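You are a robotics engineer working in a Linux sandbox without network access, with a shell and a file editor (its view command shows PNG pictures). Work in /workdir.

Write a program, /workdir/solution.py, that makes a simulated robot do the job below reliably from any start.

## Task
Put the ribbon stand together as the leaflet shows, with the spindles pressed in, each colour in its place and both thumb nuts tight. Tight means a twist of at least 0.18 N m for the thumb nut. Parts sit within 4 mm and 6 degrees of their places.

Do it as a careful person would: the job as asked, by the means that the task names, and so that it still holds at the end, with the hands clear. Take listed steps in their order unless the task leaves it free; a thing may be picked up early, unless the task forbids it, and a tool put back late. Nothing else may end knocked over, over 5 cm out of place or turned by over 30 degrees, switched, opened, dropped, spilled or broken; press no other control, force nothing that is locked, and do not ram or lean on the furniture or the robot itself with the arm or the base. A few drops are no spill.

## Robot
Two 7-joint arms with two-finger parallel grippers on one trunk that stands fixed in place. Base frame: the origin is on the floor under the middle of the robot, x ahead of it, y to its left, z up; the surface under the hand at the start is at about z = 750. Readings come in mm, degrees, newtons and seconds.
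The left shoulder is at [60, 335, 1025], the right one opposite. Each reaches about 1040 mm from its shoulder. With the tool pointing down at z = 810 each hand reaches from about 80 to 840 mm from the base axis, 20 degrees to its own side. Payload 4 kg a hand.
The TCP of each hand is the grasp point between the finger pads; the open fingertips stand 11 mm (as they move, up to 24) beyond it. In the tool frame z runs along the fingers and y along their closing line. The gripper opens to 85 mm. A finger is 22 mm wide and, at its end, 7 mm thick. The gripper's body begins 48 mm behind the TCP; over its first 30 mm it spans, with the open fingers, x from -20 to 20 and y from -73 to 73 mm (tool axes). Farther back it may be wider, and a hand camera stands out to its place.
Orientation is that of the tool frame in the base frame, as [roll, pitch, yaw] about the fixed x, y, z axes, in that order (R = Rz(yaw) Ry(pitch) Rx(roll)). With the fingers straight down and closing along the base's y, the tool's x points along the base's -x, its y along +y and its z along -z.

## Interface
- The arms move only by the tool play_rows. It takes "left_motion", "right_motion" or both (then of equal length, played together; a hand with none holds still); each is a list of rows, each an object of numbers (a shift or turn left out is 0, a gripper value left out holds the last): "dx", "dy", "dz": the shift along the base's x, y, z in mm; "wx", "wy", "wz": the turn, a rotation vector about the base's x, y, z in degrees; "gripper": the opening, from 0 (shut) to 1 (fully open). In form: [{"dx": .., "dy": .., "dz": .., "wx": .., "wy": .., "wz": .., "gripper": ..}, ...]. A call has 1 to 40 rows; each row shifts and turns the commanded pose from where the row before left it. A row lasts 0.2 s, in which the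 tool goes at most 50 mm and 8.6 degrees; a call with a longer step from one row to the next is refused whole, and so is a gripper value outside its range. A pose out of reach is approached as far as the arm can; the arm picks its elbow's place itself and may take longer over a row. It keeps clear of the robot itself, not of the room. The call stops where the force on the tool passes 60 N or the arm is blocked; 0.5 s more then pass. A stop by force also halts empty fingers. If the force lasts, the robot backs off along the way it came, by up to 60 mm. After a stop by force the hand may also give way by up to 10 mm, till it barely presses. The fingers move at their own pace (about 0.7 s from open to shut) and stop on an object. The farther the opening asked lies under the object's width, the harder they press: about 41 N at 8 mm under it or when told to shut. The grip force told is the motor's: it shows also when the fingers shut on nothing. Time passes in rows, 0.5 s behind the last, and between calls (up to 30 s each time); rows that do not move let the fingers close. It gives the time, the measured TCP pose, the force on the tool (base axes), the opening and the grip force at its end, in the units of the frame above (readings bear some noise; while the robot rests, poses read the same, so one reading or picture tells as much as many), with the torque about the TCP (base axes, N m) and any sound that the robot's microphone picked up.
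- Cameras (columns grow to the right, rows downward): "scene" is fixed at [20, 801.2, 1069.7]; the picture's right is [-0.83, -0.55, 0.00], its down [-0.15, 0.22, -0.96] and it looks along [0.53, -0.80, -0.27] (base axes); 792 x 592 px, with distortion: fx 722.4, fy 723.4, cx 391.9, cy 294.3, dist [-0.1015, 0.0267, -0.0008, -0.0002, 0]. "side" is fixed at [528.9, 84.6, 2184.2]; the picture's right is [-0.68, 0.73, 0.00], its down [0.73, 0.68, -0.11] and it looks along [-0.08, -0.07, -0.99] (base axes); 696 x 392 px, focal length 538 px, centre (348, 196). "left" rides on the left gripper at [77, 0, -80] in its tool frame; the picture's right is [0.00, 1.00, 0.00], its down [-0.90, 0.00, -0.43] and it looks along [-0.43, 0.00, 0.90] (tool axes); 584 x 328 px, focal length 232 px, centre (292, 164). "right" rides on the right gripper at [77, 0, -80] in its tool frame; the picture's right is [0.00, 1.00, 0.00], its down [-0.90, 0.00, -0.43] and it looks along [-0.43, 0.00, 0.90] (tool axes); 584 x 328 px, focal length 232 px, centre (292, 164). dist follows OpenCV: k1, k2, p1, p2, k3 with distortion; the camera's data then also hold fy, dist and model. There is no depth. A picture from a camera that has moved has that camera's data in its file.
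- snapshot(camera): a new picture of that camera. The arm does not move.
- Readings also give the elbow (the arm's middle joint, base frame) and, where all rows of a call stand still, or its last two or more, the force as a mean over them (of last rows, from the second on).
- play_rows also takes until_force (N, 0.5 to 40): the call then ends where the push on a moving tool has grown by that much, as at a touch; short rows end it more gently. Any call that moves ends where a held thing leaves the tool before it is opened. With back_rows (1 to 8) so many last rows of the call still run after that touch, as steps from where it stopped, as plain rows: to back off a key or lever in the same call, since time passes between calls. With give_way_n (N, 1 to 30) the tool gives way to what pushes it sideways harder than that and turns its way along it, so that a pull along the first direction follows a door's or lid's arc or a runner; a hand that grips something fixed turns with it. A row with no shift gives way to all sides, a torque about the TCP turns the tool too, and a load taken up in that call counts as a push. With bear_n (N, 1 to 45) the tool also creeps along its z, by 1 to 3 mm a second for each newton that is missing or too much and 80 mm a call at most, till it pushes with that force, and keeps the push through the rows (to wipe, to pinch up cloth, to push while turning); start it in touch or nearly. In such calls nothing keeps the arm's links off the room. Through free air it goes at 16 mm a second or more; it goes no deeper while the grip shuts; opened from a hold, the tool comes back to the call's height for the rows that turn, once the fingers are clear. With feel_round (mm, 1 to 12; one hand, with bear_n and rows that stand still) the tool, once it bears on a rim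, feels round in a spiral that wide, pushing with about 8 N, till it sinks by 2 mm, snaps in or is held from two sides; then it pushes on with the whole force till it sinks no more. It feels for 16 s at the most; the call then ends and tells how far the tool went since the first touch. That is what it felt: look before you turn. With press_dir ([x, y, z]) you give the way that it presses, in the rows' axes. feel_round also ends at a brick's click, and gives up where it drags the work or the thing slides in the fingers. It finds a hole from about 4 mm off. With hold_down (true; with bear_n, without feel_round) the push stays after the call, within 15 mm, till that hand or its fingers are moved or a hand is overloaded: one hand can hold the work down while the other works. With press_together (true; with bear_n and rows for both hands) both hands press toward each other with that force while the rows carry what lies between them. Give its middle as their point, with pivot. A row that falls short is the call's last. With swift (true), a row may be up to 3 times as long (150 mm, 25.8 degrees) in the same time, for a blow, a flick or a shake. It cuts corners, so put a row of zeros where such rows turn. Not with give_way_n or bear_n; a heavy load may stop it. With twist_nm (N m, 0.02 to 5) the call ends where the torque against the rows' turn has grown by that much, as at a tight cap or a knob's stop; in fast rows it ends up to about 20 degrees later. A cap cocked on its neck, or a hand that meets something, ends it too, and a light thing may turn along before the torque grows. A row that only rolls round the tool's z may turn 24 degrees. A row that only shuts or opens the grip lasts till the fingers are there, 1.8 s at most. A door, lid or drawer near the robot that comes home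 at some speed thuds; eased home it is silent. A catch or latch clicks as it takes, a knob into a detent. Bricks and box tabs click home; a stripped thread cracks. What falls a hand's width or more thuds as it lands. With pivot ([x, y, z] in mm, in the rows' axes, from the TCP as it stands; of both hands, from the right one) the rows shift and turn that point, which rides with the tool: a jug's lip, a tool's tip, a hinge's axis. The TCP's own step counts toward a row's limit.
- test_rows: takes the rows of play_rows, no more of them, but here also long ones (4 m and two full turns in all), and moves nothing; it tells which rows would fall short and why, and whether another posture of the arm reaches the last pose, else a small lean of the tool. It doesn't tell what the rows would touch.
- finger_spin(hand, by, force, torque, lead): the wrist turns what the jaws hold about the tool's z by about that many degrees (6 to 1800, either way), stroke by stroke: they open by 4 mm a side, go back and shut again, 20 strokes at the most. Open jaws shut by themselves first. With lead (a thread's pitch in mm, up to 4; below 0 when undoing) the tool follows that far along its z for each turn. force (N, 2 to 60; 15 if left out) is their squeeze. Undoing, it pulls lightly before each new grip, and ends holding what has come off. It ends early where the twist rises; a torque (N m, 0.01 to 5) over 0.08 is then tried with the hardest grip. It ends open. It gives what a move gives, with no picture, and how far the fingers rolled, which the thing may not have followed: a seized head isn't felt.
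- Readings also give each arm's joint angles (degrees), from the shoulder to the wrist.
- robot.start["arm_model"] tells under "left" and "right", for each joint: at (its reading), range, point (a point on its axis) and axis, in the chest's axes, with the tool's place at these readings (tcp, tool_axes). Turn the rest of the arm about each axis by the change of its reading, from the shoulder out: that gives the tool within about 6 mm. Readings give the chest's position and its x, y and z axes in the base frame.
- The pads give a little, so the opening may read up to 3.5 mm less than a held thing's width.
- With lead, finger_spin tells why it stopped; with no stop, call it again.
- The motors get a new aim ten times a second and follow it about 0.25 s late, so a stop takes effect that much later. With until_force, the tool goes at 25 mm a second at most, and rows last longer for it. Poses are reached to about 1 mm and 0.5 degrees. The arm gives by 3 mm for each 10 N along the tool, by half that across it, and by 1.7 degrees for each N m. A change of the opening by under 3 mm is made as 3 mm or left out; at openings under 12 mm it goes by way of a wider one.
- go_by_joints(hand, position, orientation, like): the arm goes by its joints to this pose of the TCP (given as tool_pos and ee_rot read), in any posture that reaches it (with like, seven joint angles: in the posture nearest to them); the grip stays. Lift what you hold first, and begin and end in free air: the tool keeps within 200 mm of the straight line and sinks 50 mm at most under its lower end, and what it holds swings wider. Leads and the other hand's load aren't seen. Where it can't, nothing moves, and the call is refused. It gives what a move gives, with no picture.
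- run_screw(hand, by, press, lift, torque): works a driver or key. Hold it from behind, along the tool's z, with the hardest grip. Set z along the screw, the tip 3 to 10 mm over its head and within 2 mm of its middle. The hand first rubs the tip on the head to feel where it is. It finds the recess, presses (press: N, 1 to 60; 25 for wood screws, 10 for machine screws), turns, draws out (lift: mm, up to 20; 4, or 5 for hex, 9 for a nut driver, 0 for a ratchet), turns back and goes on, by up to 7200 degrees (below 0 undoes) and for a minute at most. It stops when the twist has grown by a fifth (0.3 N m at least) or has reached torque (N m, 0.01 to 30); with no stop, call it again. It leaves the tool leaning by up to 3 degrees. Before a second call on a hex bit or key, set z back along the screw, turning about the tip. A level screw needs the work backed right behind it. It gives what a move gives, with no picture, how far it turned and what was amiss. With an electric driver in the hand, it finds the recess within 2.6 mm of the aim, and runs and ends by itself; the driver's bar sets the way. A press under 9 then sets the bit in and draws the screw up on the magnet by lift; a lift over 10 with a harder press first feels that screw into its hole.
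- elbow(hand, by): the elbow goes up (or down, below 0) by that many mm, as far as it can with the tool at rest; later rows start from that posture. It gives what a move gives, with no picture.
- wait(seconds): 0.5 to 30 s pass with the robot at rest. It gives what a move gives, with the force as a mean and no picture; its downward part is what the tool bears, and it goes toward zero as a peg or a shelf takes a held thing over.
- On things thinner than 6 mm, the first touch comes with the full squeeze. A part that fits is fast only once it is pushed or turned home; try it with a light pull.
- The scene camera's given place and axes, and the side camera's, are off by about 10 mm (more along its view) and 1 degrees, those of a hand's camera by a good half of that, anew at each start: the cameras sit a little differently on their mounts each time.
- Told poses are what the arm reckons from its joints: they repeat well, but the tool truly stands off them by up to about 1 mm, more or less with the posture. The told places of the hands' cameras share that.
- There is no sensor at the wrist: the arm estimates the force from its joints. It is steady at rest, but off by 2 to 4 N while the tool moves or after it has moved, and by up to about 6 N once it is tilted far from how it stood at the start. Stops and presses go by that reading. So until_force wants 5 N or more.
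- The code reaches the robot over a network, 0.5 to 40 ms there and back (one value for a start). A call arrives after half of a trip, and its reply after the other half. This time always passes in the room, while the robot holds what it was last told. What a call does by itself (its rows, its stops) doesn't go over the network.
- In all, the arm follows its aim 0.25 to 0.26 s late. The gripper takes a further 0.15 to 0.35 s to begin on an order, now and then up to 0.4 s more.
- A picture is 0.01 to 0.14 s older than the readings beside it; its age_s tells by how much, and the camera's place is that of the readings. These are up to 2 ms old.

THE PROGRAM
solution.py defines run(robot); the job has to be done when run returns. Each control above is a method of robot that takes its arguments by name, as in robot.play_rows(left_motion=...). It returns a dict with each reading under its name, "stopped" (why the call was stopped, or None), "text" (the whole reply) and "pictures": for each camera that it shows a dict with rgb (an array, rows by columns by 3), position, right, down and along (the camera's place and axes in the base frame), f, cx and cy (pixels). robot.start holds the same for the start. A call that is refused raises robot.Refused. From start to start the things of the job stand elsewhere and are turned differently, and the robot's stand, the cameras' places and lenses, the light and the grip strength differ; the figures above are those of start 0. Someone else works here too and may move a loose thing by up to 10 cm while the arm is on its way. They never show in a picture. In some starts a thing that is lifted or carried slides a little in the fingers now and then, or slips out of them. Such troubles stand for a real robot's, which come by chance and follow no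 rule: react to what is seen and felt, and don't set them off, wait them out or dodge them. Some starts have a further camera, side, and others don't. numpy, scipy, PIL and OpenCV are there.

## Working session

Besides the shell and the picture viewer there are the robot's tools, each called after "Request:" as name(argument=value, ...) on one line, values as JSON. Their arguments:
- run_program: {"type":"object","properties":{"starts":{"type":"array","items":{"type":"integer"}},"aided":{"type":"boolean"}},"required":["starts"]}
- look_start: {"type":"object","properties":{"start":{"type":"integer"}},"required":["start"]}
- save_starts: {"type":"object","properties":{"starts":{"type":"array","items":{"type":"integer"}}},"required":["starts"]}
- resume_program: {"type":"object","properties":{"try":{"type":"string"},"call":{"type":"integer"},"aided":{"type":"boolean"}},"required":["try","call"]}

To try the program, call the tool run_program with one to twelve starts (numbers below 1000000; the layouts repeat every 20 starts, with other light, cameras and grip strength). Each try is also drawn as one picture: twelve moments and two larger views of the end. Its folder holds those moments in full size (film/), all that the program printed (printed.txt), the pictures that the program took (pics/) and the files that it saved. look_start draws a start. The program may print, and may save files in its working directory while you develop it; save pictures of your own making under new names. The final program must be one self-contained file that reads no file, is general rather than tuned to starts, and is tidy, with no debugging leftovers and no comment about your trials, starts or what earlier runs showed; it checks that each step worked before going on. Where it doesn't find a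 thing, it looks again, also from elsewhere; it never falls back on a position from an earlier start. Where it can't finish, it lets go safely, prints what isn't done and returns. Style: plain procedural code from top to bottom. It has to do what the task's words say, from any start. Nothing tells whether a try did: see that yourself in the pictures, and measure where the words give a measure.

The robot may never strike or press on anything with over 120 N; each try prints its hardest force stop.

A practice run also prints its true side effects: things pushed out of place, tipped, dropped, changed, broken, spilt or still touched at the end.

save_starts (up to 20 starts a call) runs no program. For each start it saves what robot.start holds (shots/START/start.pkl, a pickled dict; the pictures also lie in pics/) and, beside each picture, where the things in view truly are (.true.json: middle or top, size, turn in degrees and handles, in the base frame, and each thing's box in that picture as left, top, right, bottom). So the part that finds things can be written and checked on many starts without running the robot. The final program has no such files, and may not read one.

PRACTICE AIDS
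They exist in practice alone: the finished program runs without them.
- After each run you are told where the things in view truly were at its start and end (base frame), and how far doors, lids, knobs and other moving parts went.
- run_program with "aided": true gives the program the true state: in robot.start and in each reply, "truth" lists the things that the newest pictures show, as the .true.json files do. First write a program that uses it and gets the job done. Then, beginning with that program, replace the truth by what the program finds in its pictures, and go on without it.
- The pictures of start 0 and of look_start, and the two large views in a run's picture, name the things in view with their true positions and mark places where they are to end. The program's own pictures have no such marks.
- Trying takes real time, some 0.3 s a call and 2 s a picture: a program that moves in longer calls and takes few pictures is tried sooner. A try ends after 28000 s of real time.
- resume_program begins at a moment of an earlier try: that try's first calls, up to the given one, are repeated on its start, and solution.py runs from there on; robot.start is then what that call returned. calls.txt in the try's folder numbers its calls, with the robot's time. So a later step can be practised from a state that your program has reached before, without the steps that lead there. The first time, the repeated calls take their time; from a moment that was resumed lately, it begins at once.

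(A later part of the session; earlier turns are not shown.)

```bash
cd /workdir && cat src/a_geom.py src/b_vision.py
```

```text
"""Puts the ribbon stand together with two arms and their hand cameras.

Lengths are in mm, angles in degrees. A hand's pose is [x, y, z, yaw, lean, roll]: yaw is the side its camera is
on, and lean tips the fingers toward that side. A thing is a dict with its kind, the middle of its foot (at), its
axes and its state (loose, lost, held or placed).
"""
import colorsys
import itertools
import math

import cv2
import numpy as np
from scipy.optimize import least_squares
from scipy.spatial.transform import Rotation

HANDS = ('left', 'right')
UP = np.array([0., 0., 1.])
TABLE, TRAY = 750., 754.
WORKSPACE = (260, 900, -540, 680)

# The stand's x points from the guide to the spindles, its y to the leaflet's left.
BASE_TOP, POST_TOP, STUD_TOP = 20.5, 115., 137.
SPINDLE_X, SPINDLE_YS, POST_YS, GUIDE_X = 18., (82., 0., -82.), (132., -132.), -42.
SPINDLE_FOOT, COLLAR_TOP = 7., 24.
STACKS = (('white', 'red', 'pink'), ('yellow', 'green', 'purple'), ('black', 'orange', 'blue', 'brown'))
SPOOL_HEIGHTS = dict(white=42, yellow=28, black=21, red=21, green=28, orange=21, pink=21, purple=28, blue=21, brown=21)

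state = {'aim': {}, 'mount': {}, 'working': None, 'snaps': 0}
things = {}


# ---------------------------------------------------------------- shapes

def polyline(corners, spacing=4.):
    """Rows of a point and its tangent along a closed polygon."""
    corners = np.array(corners, float)
    rows = []
    for a, b in zip(corners, np.roll(corners, -1, 0)):
        length = np.linalg.norm(b - a)
        n = max(1, int(length / spacing))
        rows += [np.r_[a + (b - a) * (i + .5) / n, (b - a) / length] for i in range(n)]
    return np.array(rows)


def ring(x, y, z, radius, spacing=3.5):
    """Rows of a point and its tangent along a level circle."""
    a = np.linspace(0, 2 * np.pi, max(16, int(2 * np.pi * radius / spacing)), endpoint=False)
    return np.c_[x + radius * np.cos(a), y + radius * np.sin(a), z + 0 * a, -np.sin(a), np.cos(a), 0 * a]


def rectangle(x, y, z, hx, hy):
    return polyline([(x - hx, y - hy, z), (x + hx, y - hy, z), (x + hx, y + hy, z), (x - hx, y + hy, z)])


def build_shapes():
    """Each kind's sharp edges, its rods (x, y, radius, foot, top) and its boxes (x, y, half x, half y, foot, top)."""
    shapes = {}
    shapes['stand'] = (
        [rectangle(0, 0, BASE_TOP, 55, 145)] + [ring(SPINDLE_X, y, BASE_TOP, 6.2) for y in SPINDLE_YS]
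        + [ring(SPINDLE_X, y, POST_TOP, 8) for y in POST_YS]
        + [rectangle(GUIDE_X, y, 34, 8.2, 9.2) for y in (-105.3, 105.3)],
        [(SPINDLE_X, y, 8, BASE_TOP, POST_TOP) for y in POST_YS] + [(SPINDLE_X, y, 3, POST_TOP, STUD_TOP) for y in POST_YS],
        [(0, 0, 55, 145, 0, BASE_TOP)] + [(GUIDE_X, y, 8.2, 9.2, BASE_TOP, 34) for y in (-105.3, 105.3)])
    shapes['spindle'] = ([ring(0, 0, 111, 6), ring(0, 0, 119, 3)],
                         [(0, 0, 6, 0, 111), (0, 0, 4.5, 111, 115), (0, 0, 3, 115, 119), (0, 0, 11, 14, 17)], [])
    for colour, height in SPOOL_HEIGHTS.items():
        radii = (6.4, 28) if colour == 'white' else (6.4, 9.2, 21.6, 28)
        shapes[colour] = ([ring(0, 0, height, r) for r in radii], [(0, 0, 28, 0, height)], [])
    comb = [(-110, 0), (-110, 40)]
    for y in (-82, 0, 82):
        comb += [(y - 13, 40), (y - 13, 16), (y + 13, 16), (y + 13, 40)]
    comb += [(110, 40), (110, 0)]
    shapes['guide'] = (
        [polyline([(x, y, z) for y, z in comb]) for x in (-4, 4)] + [[(x, y, z, 1, 0, 0) for y, z in comb for x in np.arange(-2.5, 3)]], [],
        [(0, 0, 4, 110, 0, 16)] + [(0, y, 4, half, 14, 40) for y, half in ((-102.5, 7.5), (-41, 28), (41, 28), (102.5, 7.5))])
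    shapes['bar'] = (
        [rectangle(0, 0, 12, 14, 145)] + [ring(0, y, 12, 7) for y in SPINDLE_YS] + [ring(0, y, 12, 3.6) for y in POST_YS],
        [], [(0, 0, 14, 145, 0, 12)])
    shapes['nut'] = ([ring(0, 0, 14.3, 3.6), ring(0, 0, 14.3, 13)], [(0, 0, 13, 6, 14.3), (0, 0, 6, 0, 6)], [])
    return {kind: dict(edges=np.vstack(edges), rods=rods, boxes=boxes) for kind, (edges, rods, boxes) in shapes.items()}


SHAPES = build_shapes()


def about_z(angle):
    return Rotation.from_euler('z', angle, degrees=True).as_matrix()


def heading(vector):
    return math.degrees(math.atan2(vector[1], vector[0]))


def wrapped(angle):
    return (angle + 180) % 360 - 180


def tool_axes(pose):
    return Rotation.from_euler('ZYX', [pose[3], -pose[4], pose[5]], degrees=True).as_matrix() @ np.diag([1., -1., -1.])


def fingertip(opening):
    """How far the fingertips stand beyond the TCP."""
    return math.sqrt(57.15 ** 2 - (opening / 2 - 5.5) ** 2) - 32.9


def gripper_parts(opening):
    """The gripper as convex outlines in the tool's y and z, each with its extent along x."""
    pad, tip = opening / 2, fingertip(opening)
    swing = math.radians(34) - math.asin((pad - 5.5) / 57.15)
    knuckle_y, knuckle_z = 30.6 + 31.8 * math.cos(swing), -83 + 31.8 * math.sin(swing)
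    finger = [(pad, tip), (pad + 7, tip), (pad + 8, tip - 19), (pad + 14, tip - 38), (pad, tip - 38)]
    outer = [(pad + 1, tip - 38), (pad + 14, tip - 38), (pad + 30, tip - 48), (knuckle_y + 6, knuckle_z + 4),
             (knuckle_y + 4, knuckle_z - 7), (26, -90)]
    inner = [(pad + 2, tip - 39), (pad + 14, tip - 41), (pad + 14, tip - 49), (18, -82), (6, -82), (6, -72)]
    parts = [([(side * y, z) for y, z in outline], -half, half)
             for side in (-1, 1) for outline, half in ((finger, 11), (outer, 13), (inner, 20))]
    for half_y, z0, z1, x0, x1 in ((22, -48, -80, -20, 20), (40, -76, -200, -40, 40), (28, -74, -120, -60, -28),
                                   (46, -68, -115, 40, 100)):
        parts.append(([(-half_y, z0), (half_y, z0), (half_y, z1), (-half_y, z1)], x0, x1))
    return parts


# ---------------------------------------------------------------- seeing

def make_view(hand, picture, pose, opening):
    """A picture with its camera's place and a mask of what the gripper leaves free."""
    rgb = picture['rgb']
    if picture.get('dist') is not None:
        lens = np.array([[picture['f'], 0, picture['cx']], [0, picture.get('fy', picture['f']), picture['cy']], [0, 0, 1]])
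        rgb = cv2.undistort(rgb, lens, np.array(picture['dist'], float), None, np.array([lens[0], [0, picture['f'], picture['cy']], lens[2]]))
    view = dict(hand=hand, pose=pose, rgb=cv2.GaussianBlur(rgb.astype(np.float32), (0, 0), .6), f=picture['f'],
                centre=np.array([picture['cx'], picture['cy']]) - .5)
    place_camera(view, *state['mount'][hand])
    covered = np.zeros(rgb.shape[:2], np.uint8)
    for outline, x0, x1 in gripper_parts(opening)[:7]:
        corners = np.array([(x, y, z) for y, z in outline for x in (x0, x1)]) @ tool_axes(pose).T + pose[:3]
        cv2.fillConvexPoly(covered, cv2.convexHull(project(view, corners).round().astype(np.int32)), 1)
    view['free'] = 1 - cv2.dilate(covered, np.ones((3, 7), np.uint8)).astype(np.float32)
    view['free'][:3] = view['free'][-3:] = view['free'][:, :3] = view['free'][:, -3:] = 0
    return view


def place_camera(view, offset, axes):
    tool = tool_axes(view['pose'])
    view['eye'], view['axes'] = view['pose'][:3] + tool @ offset, tool @ axes


def project(view, points):
    q = (points - view['eye']) @ view['axes']
    return q[..., :2] / np.maximum(q[..., 2:], 1) * view['f'] + view['centre']


def unproject(view, pixel, z):
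    ray = view['axes'] @ np.r_[(pixel - view['centre']) / view['f'], 1]
    return view['eye'] + ray * (z - view['eye'][2]) / ray[2]


def sample(image, pixels, border=cv2.BORDER_CONSTANT):
    flat = pixels.astype(np.float32).reshape(len(pixels), -1, 2)
    values = cv2.remap(image, flat, None, cv2.INTER_LINEAR, borderMode=border)
    return values.reshape(pixels.shape[:-1] + image.shape[2:])


def contour(thing, eye):
    """Points on a thing's edges and on the outlines of its rods as seen from the eye, and their tangents."""
    shape = SHAPES[thing['kind']]
    rows = [shape['edges']]
    local_eye = (eye - thing['at']) @ thing['axes']
    for x, y, radius, foot, top in shape['rods']:
        if top - foot < 5 < radius:
            rim = ring(x, y, top, radius, 1.7)
            rim[(rim[:, :2] - (x, y)) @ (local_eye[:2] - (x, y)) > radius ** 2, 2] = foot
            rows.append(rim)
        elif top - foot > 15 > radius:
            toward = math.atan2(local_eye[1] - y, local_eye[0] - x)
            spread = math.acos(min(1, radius / (math.hypot(local_eye[0] - x, local_eye[1] - y) + 1e-6)))
            if spread > .8:
                rows += [[[x + radius * math.cos(a), y + radius * math.sin(a), z, 0, 0, 1] for z in np.arange(foot + 3, top - 1, 4)]
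                         for a in (toward - spread, toward + spread)]
    rows = np.vstack(rows)
    return rows[:, :3] @ thing['axes'].T + thing['at'], rows[:, 3:] @ thing['axes'].T


def hidden(points, eye, blockers):
    """Which points lie behind or inside one of the blockers."""
    blocked = np.zeros(len(points), bool)
    for thing in blockers:
        shape = SHAPES[thing['kind']]
        start, rays = (eye - thing['at']) @ thing['axes'], (points - eye) @ thing['axes'] + 1e-9
        solids = [(x, y, r, r, foot, top, True) for x, y, r, foot, top in shape['rods']] + [box + (False,) for box in shape['boxes']]
        for x, y, hx, hy, foot, top, is_round in solids:
            middle, half = np.array([x, y, (foot + top) / 2]) - start, np.array([hx, hy, (top - foot) / 2]) - .4
            near, far = (middle - half * np.sign(rays)) / rays, (middle + half * np.sign(rays)) / rays
            enter, leave = near.max(1), np.minimum(far.min(1), 1)
            if is_round:
                square = (rays[:, :2] ** 2).sum(1)
                closest = rays[:, :2] @ middle[:2] / square
                chord = np.sqrt(np.maximum(0, closest ** 2 - (middle[:2] @ middle[:2] - half[0] ** 2) / square))
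                enter, leave = np.maximum(enter, closest - chord), np.minimum(leave, closest + chord)
            blocked |= enter < leave
    return blocked


def visible(points, view, blockers):
    return (sample(view['free'], project(view, points)) > .99) & ~hidden(points, view['eye'], blockers)


def known_things(group=()):
    return list(group) + [t for t in things.values() if t['state'] != 'lost' and not any(t is g for g in group)]


def edge_profiles(group, views, moves, reach):
    """For each visible contour point: how far the moves shift it across its edge, and the edge strength along there."""
    shifts, strengths = [], []
    offsets = np.arange(-reach - 1, reach + 1.01, .25)
    for view in views:
        points, tangents = map(np.vstack, zip(*(contour(thing, view['eye']) for thing in group)))
        keep = visible(points, view, known_things(group))
        along = project(view, points + tangents) - project(view, points)
        keep &= np.linalg.norm(along, axis=1) > .25 * view['f'] / np.linalg.norm(points - view['eye'], axis=1)
        if not keep.any():
            continue
        points, along = points[keep], along[keep] / np.linalg.norm(along[keep], axis=1, keepdims=True)
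        pixels, across = project(view, points), along[:, ::-1] * [1, -1]
        shifts.append(np.stack([((project(view, points + m[:3] + np.cross(m[3:], points - group[0]['at'])) - pixels) * across).sum(1)
                                for m in moves], 1))
        line = pixels[:, None] + across[:, None] * offsets[:, None]
        colours = sum(sample(view['rgb'], line + along[:, None] * s, cv2.BORDER_REPLICATE) for s in (-1, 0, 1)) / 3
        strength = np.linalg.norm(colours[:, 6:] - colours[:, :-6], axis=2)
        strengths.append(strength * (sample(view['free'], line[:, 3:-3]) > .5))
    if not shifts:
        return np.zeros((0, len(moves))), None, None
    return np.vstack(shifts), np.vstack(strengths), offsets[3:-3]


def displace(group, move):
    turn, pivot = Rotation.from_rotvec(move[3:]).as_matrix(), group[0]['at']
    for thing in group:
        thing['at'], thing['axes'] = pivot + turn @ (thing['at'] - pivot) + move[:3], turn @ thing['axes']


def edge_peaks(strength, offsets):
    """The offset of each profile's nearest clear peak, and its weight."""
    inner = strength[:, 1:-1]
    peaks = inner * ((inner >= strength[:, :-2]) & (inner > strength[:, 2:]))
    i = (np.sqrt(peaks) * np.exp(-(offsets[1:-1] / 1.8) ** 2)).argmax(1)
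    before, top, after = (strength[np.arange(len(i)), i + k] for k in range(3))
    fine = np.clip((after - before) / (2 * (2 * top - before - after) + 1e-6), -.5, .5)
    found = peaks[np.arange(len(i)), i]
    return offsets[i + 1] + .25 * fine, found ** 2 / (found ** 2 + 10 ** 2)


def fit(group, views, moves, span):
    """Moves a rigid group of things by up to span units of each move till its contour lies on the edges in the views.

    Returns the share of the visible contour that has an edge under it, and the number of contour points seen."""
    moves = np.array(moves, float)
    shifts, strength, offsets = edge_profiles(group, views, moves, 3)
    if len(shifts) < 12:
        return 0., 0
    total = np.zeros(len(moves))
    if span:
        reach = min(60, math.ceil(np.abs(shifts).sum(1).max() * span)) + 2
        shifts, strength, offsets = edge_profiles(group, views, moves, reach)
        crest = np.maximum(0, strength - cv2.blur(strength, (25, 1)))
        crest = cv2.GaussianBlur(crest / (crest + 8), (0, 0), sigmaX=2, sigmaY=.01)
        steps = np.linspace(-span, span, 2 * min(10, math.ceil(span * 1.5)) + 1)
        trials = np.array(list(itertools.product(steps, repeat=len(moves))))
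        some = np.arange(0, len(shifts), 1 + len(shifts) // 400)
        index = np.clip(((trials @ shifts[some].T - offsets[0]) * 4).round().astype(int), 0, len(offsets) - 1)
        total = trials[(crest[some, index].mean(1) - .01 * np.linalg.norm(trials, axis=1) / span).argmax()]
        displace(group, total @ moves)
    for _ in range(3):
        shifts, strength, offsets = edge_profiles(group, views, moves, 3)
        if len(shifts) < 12:
            return 0., 0
        found, weight = edge_peaks(strength, offsets)
        step = np.zeros(len(moves))
        for scale in (1.5, 1., .7, .5, .5):
            w = weight / (1 + ((found - shifts @ step) / scale) ** 2)
            step = np.linalg.solve(shifts.T @ (shifts * w[:, None]) + .5 * np.eye(len(moves)), shifts.T @ (w * found) - .1 * total)
        displace(group, step @ moves)
        total = total + step
    return float(np.mean(weight * np.exp(-((found - shifts @ step) / .9) ** 2))), len(found)


SLIDES = [(1, 0, 0, 0, 0, 0), (0, 1, 0, 0, 0, 0), (0, 0, 3, 0, 0, 0)]


def flat_moves(thing):
    """Sliding on a level surface and, unless the thing stands upright and is round, turning on it."""
    moves = [(1, 0, 0, 0, 0, 0), (0, 1, 0, 0, 0, 0), (0, 0, 0, 0, 0, 1 / 100)]
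    return moves[:2] if not SHAPES[thing['kind']]['boxes'] and abs(thing['axes'][2, 2]) > .9 else moves


def level_grid(region, z, cell):
    x, y = np.meshgrid(np.arange(region[0], region[1], cell), np.arange(region[2], region[3], cell), indexing='ij')
    return np.stack([x, y, np.full_like(x, z, float)], -1)


def edge_field(view, grid):
    """The edges of a view laid on a level grid, as vectors of twice their direction, and where the view shows the grid."""
    pixels = project(view, grid)
    colours = cv2.GaussianBlur(sample(view['rgb'], pixels, cv2.BORDER_REPLICATE), (0, 0), .5)
    free = cv2.erode(sample(view['free'], pixels), np.ones((3, 3)))
    gx, gy = cv2.Sobel(colours, -1, 0, 1, scale=.25), cv2.Sobel(colours, -1, 1, 0, scale=.25)
    xx, yy, xy = (gx * gx).sum(2), (gy * gy).sum(2), (gx * gy).sum(2)
    return np.dstack([yy - xx, -2 * xy]) * (free / (xx + yy + 25 ** 2))[..., None], free


def doubled(tangents):
    return np.stack([tangents[..., 0] ** 2 - tangents[..., 1] ** 2, 2 * tangents[..., 0] * tangents[..., 1]], -1)


def rod_scores(views, region, cell, radius, heights):
    """How much each place of the region looks like an upright rod."""
    total, seen = 0, 0
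    for view, z in itertools.product(views, heights):
        grid = level_grid(region, z, cell)
        field, free = edge_field(view, grid)
        away = grid[..., :2] - view['eye'][:2]
        distance = np.linalg.norm(away, axis=2, keepdims=True) + 1e-6
        cells, side = (grid[..., 1::-1] - grid[0, 0, 1::-1]) / cell, away / distance * [1, -1] * radius / cell
        sides = [(sample(field, cells + s * side) * doubled(away / distance)).sum(2) for s in (-1, 1)]
        free = free * (distance[..., 0] > 15)
        total, seen = total + np.minimum(*sides) * free, seen + free
    return total / (seen + .15 * len(views) * len(heights))


def outline_scores(views, region, cell, thing, turns):
    """How much each place of the region looks like the thing from above, at the best of the turns, and that turn."""
    points, tangents = contour(thing, thing['at'] + 5000 * UP)
    keep = ~hidden(points, thing['at'] + 5000 * UP, [thing]) & (np.abs(tangents[:, 2]) < .5)
    points, tangents = points[keep], tangents[keep]
    half = int(np.linalg.norm(points[:, :2], axis=1).max() / cell) + 2
    levels = (points[:, 2] / 4).round()
    levels = [levels == level for level in set(levels) if (levels == level).mean() > .15]
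    fields = []
    for level in levels:
        layers, free = zip(*(edge_field(view, level_grid(region, points[level, 2].mean(), cell)) for view in views))
        fields.append(cv2.GaussianBlur(sum(layers) / np.maximum(1, sum(free))[..., None], (0, 0), .5))
    scores = np.zeros((len(turns),) + fields[0].shape[:2], np.float32)
    for (i, turn), (level, field) in itertools.product(enumerate(turns), list(zip(levels, fields))):
        kernel = np.zeros((2 * half + 1, 2 * half + 1, 2), np.float32)
        cells = ((points[level] @ about_z(turn).T)[:, :2] / cell).round().astype(int) + half
        np.add.at(kernel, tuple(cells.T), doubled(tangents[level] @ about_z(turn).T))
        scores[i] += sum(cv2.filter2D(field[..., k], -1, kernel[..., k], borderType=cv2.BORDER_CONSTANT) for k in (0, 1))
    return scores.max(0) / sum(level.sum() for level in levels), np.array(turns)[scores.argmax(0)]


def candidates(kind, views, region, count, z, axes=np.eye(3)):
    """The places in the region where a thing of this kind, resting like this, fits the views best."""
    model = dict(kind=kind, at=np.array([0, 0, z]), axes=axes, state='loose')
    is_round = len(flat_moves(model)) == 2
    cell = 1.5 if is_round else 2.5
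    if kind == 'spindle' and is_round:
        scores = rod_scores(views, region, cell, 6, z + np.arange(35, 115, 15))
        turns = 0 * scores
    else:
        scores, turns = outline_scores(views, region, cell, model, [0] if is_round else np.arange(0, 180, 2.))
    grid = level_grid(region, z + 2, cell).reshape(-1, 3)
    taken = hidden(grid, grid.mean(0) + 50000 * UP, known_things()).reshape(scores.shape)
    scores[cv2.dilate(taken.astype(np.uint8), np.ones((7, 7))) > 0] = -1
    found = []
    for _ in range(count):
        i, j = np.unravel_index(scores.argmax(), scores.shape)
        if scores[i, j] < .08:
            break
        for flip in (0, 180) if kind == 'stand' else (0,):
            thing = dict(model, at=np.array([region[0] + i * cell, region[2] + j * cell, z]), axes=about_z(turns[i, j] + flip) @ axes)
            thing['score'] = float(scores[i, j])
            thing['quality'], thing['seen'] = fit([thing], views, flat_moves(thing), 10 if kind in ('guide', 'spindle') else 4)
            found.append(thing)
        cv2.circle(scores, (int(j), int(i)), int(18 / cell), -1, -1)
    return found


def colours_at(thing, local_points, views):
    """The colours that the views show at these points of a thing, view by view."""
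    points = np.array(local_points, float)[:, :3] @ thing['axes'].T + thing['at']
    shown = [(view, visible(points, view, known_things([thing]))) for view in views]
    return [sample(view['rgb'], project(view, points[keep])) for view, keep in shown if keep.mean() > .3]
```

```bash
cd /workdir && cat src/c_find.py
```

```text
# ---------------------------------------------------------------- finding things

# The ranges of hue, saturation and brightness of each spool's label, taken relative to the flange beside it.
LABELS = dict(
    white=((195, 255), (.015, .16), (1, 1.25)), black=((-60, 300), (0, .22), (.1, .48)), pink=((-48, -10), (.14, .5), (.7, 1.1)),
    red=((-9, 8), (.45, .85), (.55, 1.05)), brown=((10, 34), (.25, .65), (.3, .8)), orange=((14, 44), (.35, .9), (.8, 1.1)),
    yellow=((44, 68), (.2, .85), (.85, 1.1)), green=((110, 155), (.28, .7), (.4, .9)), blue=((208, 238), (.38, .85), (.6, 1.05)),
    purple=((252, 288), (.3, .7), (.4, .95)))
LEAST_QUALITY = dict(stand=.4, bar=.45, guide=.5, spindle=.45, nut=.42, white=.35)


def spool_colour(thing, views):
    """The colour of the spool whose top lies where this thing's top does, or None if there is none."""
    circles = [np.r_[0, 0, SPOOL_HEIGHTS[thing['kind']]] + radius * ring(0, 0, 0, 1, .2)[:, :3] for radius in (24.8, 18.5, 3)]
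    circles = [thing['at'] + circle @ thing['axes'].T for circle in circles]
    ratios = []
    for view in views:
        flange, label, hole = (sample(view['rgb'], project(view, circle)) for circle in circles)
        shown = [visible(circle, view, known_things([thing])) for circle in circles]
        both = shown[0] & shown[1]
        if both.mean() > .3:
            cream = np.median(flange[both], 0)
            has_hole = shown[2].mean() < .3 or thing['state'] == 'placed' or np.percentile(hole[shown[2]], 30) < .6 * cream.mean()
            if has_hole and cream.min() > max(60, .68 * cream.max()):
                ratios.append(np.median(label[both] / (flange[both] + 1), 0))
    if not ratios:
        return None
    hue, saturation, brightness = colorsys.rgb_to_hsv(*np.median(ratios, 0))
    tint = ((hue * 360 + 60) % 360 - 60, saturation, brightness)
    return next((colour for colour, ranges in LABELS.items() if all(a <= x <= b for x, (a, b) in zip(tint, ranges))), None)


def looks_right(thing, views, expected=False):
    """Whether a fitted thing has edges and colours enough to be the real one. Where it is expected, less will do."""
    kind = thing['kind']
    if thing['quality'] < LEAST_QUALITY.get(kind, .45) or thing['seen'] < 20:
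        return False
    if kind in LABELS:
        colour = spool_colour(thing, views)
        return colour == kind or (expected and colour is None and thing['quality'] > .6)
    probes = dict(stand=rectangle(0, 0, BASE_TOP, 48, 138), bar=rectangle(0, 0, 12, 10, 138), guide=rectangle(0, 0, 40, 1, 65),
                  nut=ring(0, 0, 14.3, 10), spindle=ring(0, 0, 119, 1))[kind]
    shown = colours_at(thing, probes, views)
    tints = [np.median(colours, 0) + 1 for colours in shown]
    if kind in ('stand', 'bar'):
        return any(r > g > b and b < .8 * r for r, g, b in tints)
    if kind == 'nut':
        return any(b < .88 * min(r, g) and r > .95 * g for r, g, b in tints)
    return all(tint.min() > .6 * tint.max() for tint in tints) or kind == 'spindle'


def floor_under(thing, views):
    """The height of what a loose round thing stands on: the green table or a grey tray."""
    shape = SHAPES[thing['kind']]
    shown = colours_at(thing, ring(0, 0, 0, max(rod[2] for rod in shape['rods']) + 4), views)
    green = np.mean([np.mean(c[:, 2] < .75 * c[:, 1]) for c in shown]) if shown else 0
    return TABLE if green > .6 else TRAY


def settle(thing, views, kind, floor):
    """Refits a found thing as this kind on this floor, with its top on the same line of sight."""
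    top = thing['at'] + UP * SHAPES[thing['kind']]['edges'][:, 2].max()
    height = SHAPES[kind]['edges'][:, 2].max()
    places = [unproject(view, project(view, top), floor + height) for view in views if visible(top[None], view, [])[0]]
    thing.update(kind=kind, at=np.r_[np.mean(places or [top], 0)[:2], floor])
    thing['quality'], thing['seen'] = fit([thing], views, flat_moves(thing), 3)


def find_spools(views, region, found):
    """Adds the upright spools in the region to those found so far, keeping the best seen one of each colour."""
    for thing in candidates('red', views, region, 9, TRAY + 3) + candidates('white', views, region, 9, TRAY):
        colour = spool_colour(thing, views) if thing['quality'] > .25 else None
        if colour and (colour == 'white') == (thing['kind'] == 'white'):
            settle(thing, views, colour, TRAY)
            if floor_under(thing, views) == TABLE:
                settle(thing, views, colour, TABLE)
            if looks_right(thing, views) and thing['quality'] * thing['seen'] > found.get(colour, {}).get('weight', 0):
                found[colour] = dict(thing, weight=thing['quality'] * thing['seen'])
    return found


def find(kind, views, region):
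    """The things of a kind in the region that aren't known yet, the likeliest first."""
    found = []
    for thing in candidates(kind, views, region, 2 if kind == 'stand' else 8, TABLE if kind in ('stand', 'bar') else TRAY):
        if kind == 'nut' and thing['quality'] > .25 and floor_under(thing, views) == TABLE:
            settle(thing, views, kind, TABLE)
        if looks_right(thing, views):
            found.append(thing)
    return sorted(found, key=lambda thing: -thing['quality'])


def around(point, reach):
    return (max(WORKSPACE[0], point[0] - reach), min(WORKSPACE[1], point[0] + reach),
            max(WORKSPACE[2], point[1] - reach), min(WORKSPACE[3], point[1] + reach))


def note(thing, found):
    thing.update(at=found['at'], axes=found['axes'], quality=found['quality'], state='loose')


def spot(thing, views, region):
    """Finds a loose thing in the views: where it was last seen, or else in the region. Returns whether it did."""
    thing['state'] = 'lost'
    if 'at' in thing:
        trial = dict(thing)
        trial['quality'], trial['seen'] = fit([trial], views, flat_moves(trial), 4)
        if looks_right(trial, views, expected=True):
            note(thing, trial)
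            return True
    if thing['kind'] in SPOOL_HEIGHTS:
        for colour, found in find_spools(views, region, {}).items():
            if things[colour]['state'] in ('loose', 'lost'):
                note(things[colour], found)
    else:
        for found in find(thing['kind'], views, region)[:1]:
            note(thing, found)
    return thing['state'] == 'loose'


def spot_stand(views):
    """Finds the stand, with all that is on it, in the views. Returns whether it did."""
    stand = things['stand']
    group = [stand] + [thing for thing in things.values() if thing['state'] == 'placed']
    before = dict(stand)

    def set_stand(place):
        stand.update(at=np.r_[place['at'][:2], TABLE], axes=place['axes'])
        for thing in group[1:]:
            thing.update(seated(thing))

    def fit_stand(place, span):
        set_stand(place)
        quality, seen = fit(group, views, flat_moves(stand) + [(0, 0, .5, 0, 0, 0)], span)
        return quality * (seen > 100), dict(stand)

    quality, best = fit_stand(before, 4)
    if quality < .42:
        for thing in group:
            thing['state'] = 'lost'
        places = candidates('stand', views, around(before['at'], 280), 3, TABLE)
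        for thing in group:
            thing['state'] = 'loose' if thing is stand else 'placed'
        quality, best = max((fit_stand(place, 3) for place in places), key=lambda entry: entry[0], default=(0, None))
    set_stand(before if quality < .42 else best)
    return quality >= .42


def spot_in_hand(thing, view):
    """Measures how a held thing sits between the fingers. Its height and tilt are only changed if it clearly slid."""
    tool = tool_axes(view['pose'])
    arm = thing['at'] - view['pose'][:3] - tool[:, 2] * 12
    size = max(60, np.linalg.norm(SHAPES[thing['kind']]['edges'][:, :3], axis=1).max())
    level = [np.r_[np.cross(tool[:, 1], UP), 0, 0, 0]]
    sliding = [np.r_[np.cross(tool[:, 1], arm), tool[:, 1]] / size, np.r_[UP, 0, 0, 0]]
    sideways = [np.r_[tool[:, 1], 0, 0, 0], np.r_[np.cross(UP, arm), UP] / size / 2][:1 + bool(SHAPES[thing['kind']]['boxes'])]
    kept, slid = dict(thing), dict(thing)
    for trial, moves, span in ((kept, level, 4), (slid, level + sliding, 8)):
        fit([trial], [view], moves, span)
        trial['quality'], trial['seen'] = fit([trial], [view], moves + sideways, 1)
    tilt = math.degrees(Rotation.from_matrix(slid['axes'].T @ kept['axes']).magnitude())
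    changed = abs(slid['at'][2] - kept['at'][2]) > 2.5 or tilt > 2.5
    gain = (slid['quality'] * slid['seen'] - kept['quality'] * kept['seen']) / max(1, slid['seen'], kept['seen'])
    best = slid if changed and gain > (.03 if thing['blocked'] else .15) else kept
    if best['quality'] > .35:
        thing.update(at=best['at'], axes=best['axes'], grip=((best['at'] - view['pose'][:3]) @ tool, tool.T @ best['axes']))
    return best['quality'] > .35


def calibrate(hand, views):
    """Corrects the camera's mount till the spools stand at the same places in all views. Returns the misfit left."""
    offset, axes = state['mount'][hand]
    sightings = []
    for view in views:
        for thing in candidates('red', [view], WORKSPACE, 7, TRAY + 3):
            quality, seen = fit([thing], [view], SLIDES, 1)
            quality, seen = fit([thing], [view], SLIDES, 0)
            colour = spool_colour(thing, [view]) if quality > .55 and seen > 90 else None
            top = (thing['at'] + UP * SPOOL_HEIGHTS['red'] - view['eye']) @ view['axes']
            if colour not in (None, 'white') and np.linalg.norm(top) < 420:
                sightings.append((view, colour, top, TRAY + SPOOL_HEIGHTS[colour]))
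    colours = np.array([s[1] for s in sightings])
    if len(sightings) < len(set(colours)) + 5:
        return math.inf

    def misfit(x):
        state['mount'][hand] = offset + x[:3], axes @ Rotation.from_rotvec(x[3:], degrees=True).as_matrix()
        for view in views:
            place_camera(view, *state['mount'][hand])
        tops = [view['eye'] + view['axes'] @ top for view, _, top, _ in sightings]
        places = np.array([unproject(view, project(view, top), z)[:2] for (view, _, _, z), top in zip(sightings, tops)])
        places -= [places[colours == colour].mean(0) for colour in colours]
        heights = np.array([top[2] - s[3] for s, top in zip(sightings, tops)])
        return np.r_[places.ravel(), heights / 10, x[:3] / 20, x[3:] / 2]

    correction = least_squares(misfit, np.zeros(6), loss='soft_l1', f_scale=.4).x
    return float(np.median(np.abs(misfit(correction)[:2 * len(sightings)])))
```

```bash
cd /workdir && cat src/d_move.py src/e_plan.py
```

```text
# ---------------------------------------------------------------- moving

SHOULDERS = dict(left=np.array([60., 335., 1025.]), right=np.array([60., -335., 1025.]))
CLEAR = TABLE + STUD_TOP + 12


def pose_of(position, axes, near_yaw):
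    yaw, pitch, roll = Rotation.from_matrix(axes @ np.diag([1., -1., -1.])).as_euler('ZYX', degrees=True)
    return np.r_[position, near_yaw + wrapped(yaw - near_yaw), -pitch, roll]


def measured(hand):
    axes = Rotation.from_euler('xyz', state['reading'][hand + '_ee_rot'], degrees=True).as_matrix()
    return pose_of(state['reading'][hand + '_tool_pos'], axes, state['aim'][hand][3])


def opening(hand):
    return state['reading'][hand + '_opening']


def azimuth(hand, point):
    return heading(point[:3] - SHOULDERS[hand])


def wrist(hand, pose):
    """Where the wrist is, from the shoulder."""
    return pose[:3] - 309.5 * tool_axes(pose)[:, 2] - SHOULDERS[hand]


def reaches(hand, pose):
    return 270 < np.linalg.norm(wrist(hand, pose)) < 720 and abs(pose[3] - azimuth(hand, pose)) < 125


def within_reach(hand, pose):
    """The pose, shifted level toward or away from the shoulder as far as the arm needs."""
    x, y, z = wrist(hand, pose)
    distance = np.clip(math.hypot(x, y), 310, math.sqrt(705 ** 2 - z ** 2))
    return pose + np.array([x, y, 0, 0, 0, 0]) * (distance / math.hypot(x, y) - 1)


def raised(pose, by):
    return pose + [0, 0, by, 0, 0, 0]


def at_least(pose, z):
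    return raised(pose, max(0, z - pose[2]))


def holds(hand, thing):
    return -5 < opening(hand) - GRIPS[thing['kind']][0] < 3


def play(hand, rows, **options):
    """Plays rows with one hand and keeps track of what it holds and hears. Returns why it was stopped, if it was."""
    for i in range(0, len(rows), 40):
        state['reading'] = state['robot'].play_rows(**{hand + '_motion': rows[i:i + 40]}, **options)
        state['snaps'] += 'snap' in str(state['reading'].get('heard'))
        if state['reading']['stopped']:
            break
    for thing in things.values():
        if thing['state'] == 'held' and thing['hand'] == hand:
            pose, (offset, axes) = measured(hand), thing['grip']
            thing['at'], thing['axes'] = pose[:3] + tool_axes(pose) @ offset, tool_axes(pose) @ axes
            thing['state'] = 'held' if holds(hand, thing) else 'lost'
    return state['reading']['stopped']


def move(hand, poses, step=40, width=None, rest=1, **options):
    """Moves along straight lines through the poses, resting at each. Returns whether the hand got there."""
    rows, last = [], state['aim'][hand]
    for pose in poses:
        count = math.ceil(max(np.linalg.norm((pose - last)[:3]) / step, np.linalg.norm((pose - last)[3:]) / 8))
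        path = np.linspace(last, pose, count + 1)
        for a, b in zip(path, path[1:]):
            turn = Rotation.from_matrix(tool_axes(b) @ tool_axes(a).T).as_rotvec(degrees=True)
            rows.append(dict(zip(('dx', 'dy', 'dz', 'wx', 'wy', 'wz'), np.r_[(b - a)[:3], turn].tolist())))
        rows, last = rows + [{} for _ in range(rest if count else 0)], pose
    rows = rows or [{}]
    if width is not None:
        rows[0]['gripper'] = min(1, width / 85)
    stopped = play(hand, rows, **options)
    state['aim'][hand] = last
    error = measured(hand) - last
    arrived = not stopped and np.abs(error).max() < 3.5
    state['aim'][hand] = last + error * (.4 if arrived else 1)
    return arrived


def set_fingers(hand, width):
    play(hand, [{'gripper': min(1, width / 85)}])


def bear(hand, force, **options):
    """Presses straight down with a force."""
    play(hand, [{} for _ in range(10)], bear_n=force, press_dir=[0, 0, -1], **options)
    state['aim'][hand] = measured(hand)


def plain_posture(hand, pose):
    """Goes by the joints to a high pose, so that the elbow ends up on top and no joint is near its end."""
    orientation = Rotation.from_matrix(tool_axes(pose)).as_euler('xyz', degrees=True)
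    try:
        state['reading'] = state['robot'].go_by_joints(hand=hand, position=pose[:3].tolist(), orientation=orientation.tolist(),
                                                       like=[0, 25, 0, 75, 0, 70, 0])
    except state['robot'].Refused:
        move(hand, [pose])
        return
    state['aim'][hand] = pose
    state['aim'][hand] = measured(hand)


def travel(hand, goal, width=None):
    """Goes to a pose at a height at which the hand and its load clear everything, after the other hand has made room.

    Returns whether the hand got there."""
    if state['working'] not in (None, hand):
        park(state['working'])
    state['working'] = hand
    loads = [min(t['at'][2], contour(t, t['at'] + UP)[0][:, 2].min()) for t in things.values() if t['state'] == 'held']
    height = CLEAR + max([28] + [state['aim'][hand][2] - z for z in loads])
    for attempt in range(3):
        if attempt == 2:
            move(hand, [at_least(state['aim'][hand], height + 70)])
            plain_posture(hand, np.r_[SHOULDERS[hand][:2] + [450, 0], height + 70, 0, 0, 0])
        if state['aim'][hand][2] < height - 3 and np.abs(state['aim'][hand] - goal).max() > 8:
            move(hand, [at_least(state['aim'][hand], height)], step=25)
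        start, end = state['aim'][hand], at_least(goal, state['aim'][hand][2] if attempt == 1 else height)
        middle = within_reach(hand, (start + end) / 2)
        detour = [middle] if np.linalg.norm(middle - (start + end) / 2) > 25 else []
        if move(hand, detour + [end, goal], width=width, rest=2):
            return True
    return False


def park(hand):
    """Draws a hand back to its own side."""
    side = 1 if hand == 'left' else -1
    travel(hand, np.array([400, side * 430, CLEAR + 45, side * 45, 0, 0.]))
    state['working'] = None


def look(hand):
    picture = state['robot'].snapshot(camera=hand)['pictures'][hand]
    return make_view(hand, picture, measured(hand), opening(hand))


def viewpoint(hand, point, height, yaw, lean):
    """The pose at this height from which the camera sees the point just ahead of the fingers."""
    pose = np.array([0, 0, height, yaw, lean, 0.])
    offset, axes = state['mount'][hand]
    eye, ray = tool_axes(pose) @ offset, tool_axes(pose) @ axes @ [0, -.14, 1]
    pose[:2] = (point - eye - ray * (point[2] - height - eye[2]) / ray[2])[:2]
    return within_reach(hand, pose)


def look_round(hand, point, angles, height=940):
    """Pictures of a point from several sides, given as pairs of yaw and lean."""
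    views = []
    for yaw, lean in angles:
        travel(hand, viewpoint(hand, point, height, yaw, lean), width=85)
        views.append(look(hand))
    return views


# ---------------------------------------------------------------- choosing a grip

# Each kind's width, the height at which it is gripped, how far that lies from the fingertips and how far off its middle.
GRIPS = dict(spindle=(12, 79, 12, (0,)), guide=(8, 34, 5, (-41, 41)), bar=(28, 9, 5, (0,)), nut=(26, 11.3, 6, (0,)),
             **{colour: (56, height - 5, 8, (0,)) for colour, height in SPOOL_HEIGHTS.items()})
# The height on the stand at which each kind's foot first meets what it goes on or into.
ENTRIES = dict(spindle=BASE_TOP, guide=34, bar=STUD_TOP, nut=STUD_TOP, **dict.fromkeys(SPOOL_HEIGHTS, SPINDLE_FOOT + 119))
ROOM_TO_TAKE, ROOM_TO_LEAVE = 16, 8


def gripper_points(widths):
    """Points all over the gripper at these openings, in the tool's axes."""
    points = []
    for outline, x0, x1 in gripper_parts(widths[0])[:6] + gripper_parts(widths[1]):
        corners = np.maximum(np.array([(0, y, z) for y, z in outline], float), [0, -200, -130])
        rim = np.vstack([corners, polyline(corners, 7)[:, :3]])
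        points += [rim + [x, 0, 0] for x in np.linspace(x0, x1, 2 + (x1 - x0) // 8)]
        points += [rim * scale + corners.mean(0) * (1 - scale) + [x, 0, 0] for x in (x0, x1) for scale in (.7, .4, .1)]
    return np.vstack(points)


def lifts_needed(points, obstacles, margins):
    """How far the points would have to rise to stand above the obstacles, made wider by each of the margins."""
    lifts = np.full(len(margins), -100.)
    for thing in obstacles:
        shape, (x, y, z) = SHAPES[thing['kind']], ((points - thing['at']) @ thing['axes']).T
        solids = [(np.hypot(x - cx, y - cy) - radius, top) for cx, cy, radius, _, top in shape['rods']]
        solids += [(np.maximum(np.abs(x - cx) - hx, np.abs(y - cy) - hy), top) for cx, cy, hx, hy, _, top in shape['boxes']]
        for distance, top in solids:
            lifts = np.maximum(lifts, [top + 2 - z[distance < margin].min(initial=1000) for margin in margins])
    return lifts


def grip_pose(thing, offset, yaw, lean):
    """The pose in which the hand grips the thing, with the fingertips clear of what the thing stands on."""
    width, height, inset, _ = GRIPS[thing['kind']]
    height = max(height, 2.5 + inset * math.cos(math.radians(lean)) + 11 * math.sin(math.radians(lean)))
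    if offset:  # The finger links, 47 mm up, have to pass between two spools.
        offset += 47 * math.tan(math.radians(lean))
    pose = np.array([0, 0, 0, yaw, lean, 0.])
    pose[:3] = thing['at'] + about_z(yaw) @ [offset, 0, height] - tool_axes(pose)[:, 2] * (fingertip(width) - inset)
    return pose


def square_yaw(thing, yaw):
    """The yaw nearest to this one at which the fingers close squarely on the thing."""
    if len(flat_moves(thing)) == 2:
        return yaw
    return yaw + wrapped(2 * (heading(thing['axes'][:, 1]) - yaw)) / 2


def grip_options(hand, thing, offset, lean, room, drop):
    """The reachable poses, each with its cost, in which the hand can hold the thing, at most drop above where it is."""
    width = GRIPS[thing['kind']][0]
    points = gripper_points((width, width + room))
    near = [t for t in known_things([thing])[1:] if np.linalg.norm((t['at'] - thing['at'])[:2]) < (330 if SHAPES[t['kind']]['boxes'] else 170)]
    ahead = azimuth(hand, thing['at'])
    options = []
    for yaw in sorted({round(square_yaw(thing, ahead + turn), 3) for turn in range(-120, 121, 8)}):
        pose = grip_pose(thing, offset, yaw, lean)
        high = raised(pose, CLEAR - thing['at'][2])
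        if reaches(hand, pose) and reaches(hand, high):
            lifts = np.maximum(0, lifts_needed(points @ tool_axes(pose).T + pose[:3], near, (1.2, 4.5, 9)))
            if lifts[0] <= drop:
                strain = max(0, np.linalg.norm(wrist(hand, high)) - 690) / 15 + ((yaw - ahead) / 100) ** 2
                crowding = min(3, lifts[1] - lifts[0]) + min(3, lifts[2] - lifts[1]) / 2
                failures = sum(h == hand and abs(p - pose)[:3].max() < 50 and abs(p - pose)[3:].max() < 20 for h, p in thing['failures'])
                options.append((strain + crowding + lifts[0] / 10 + 3 * failures, pose, max(lifts[0], min(drop, lifts[1]))))
    return options


def seated(thing):
    """The thing as it will sit on the stand."""
    stand = things['stand']
    return dict(thing, at=stand['at'] + stand['axes'] @ thing['seat'], axes=stand['axes'])


def leave_options(hand, thing, offset, lean):
    """The poses in which the hand can let go of the thing on its seat, or as little above it as the fingers need."""
    drop = min(55, max(0, ENTRIES[thing['kind']] - thing['seat'][2] - 8)) if thing['kind'] != 'spindle' else 0
    return grip_options(hand, seated(thing), offset, lean, ROOM_TO_LEAVE, drop)


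def choose_grip(thing):
    """The hand and the poses that best take the thing from where it is to its seat, or None if there are none."""
    plans = []
    for hand, offset, lean in itertools.product(HANDS, GRIPS[thing['kind']][3], (0, 8, 15, 24, 34)):
        if plans and lean / 6 > min(plan['cost'] for plan in plans):
            continue
        takes = grip_options(hand, thing, offset, lean, ROOM_TO_TAKE, 0)
        leaves = leave_options(hand, thing, offset, lean) if takes else []
        plans += [dict(hand=hand, offset=offset, lean=lean, take=take, leave=leave, drop=lift,
                       cost=take_cost + leave_cost + lean / 6 + abs(take[3] - leave[3]) / 150)
                  for (take_cost, take, _), (leave_cost, leave, lift) in itertools.product(takes, leaves)]
    return min(plans, key=lambda plan: plan['cost'], default=None)


def choose_strokes(nut):
    """The hand, the lean and the range of yaws that best turn a nut: upright if an arm reaches it so."""
    for lean in (0, 20, 28, 34):
        ranges = []
        for hand in HANDS:
            yaws = azimuth(hand, nut['at']) + np.arange(-75, 76, 5)
            yaws = [yaw for yaw in yaws if reaches(hand, raised(grip_pose(nut, 0, yaw, lean), 10))]
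            if len(yaws) > (20 if lean < 34 else 4):
                ranges.append((np.linalg.norm(wrist(hand, grip_pose(nut, 0, np.mean(yaws), lean))), hand, max(yaws), min(yaws)))
        if ranges:
            return lean, *min(ranges)[1:]
    return None
```

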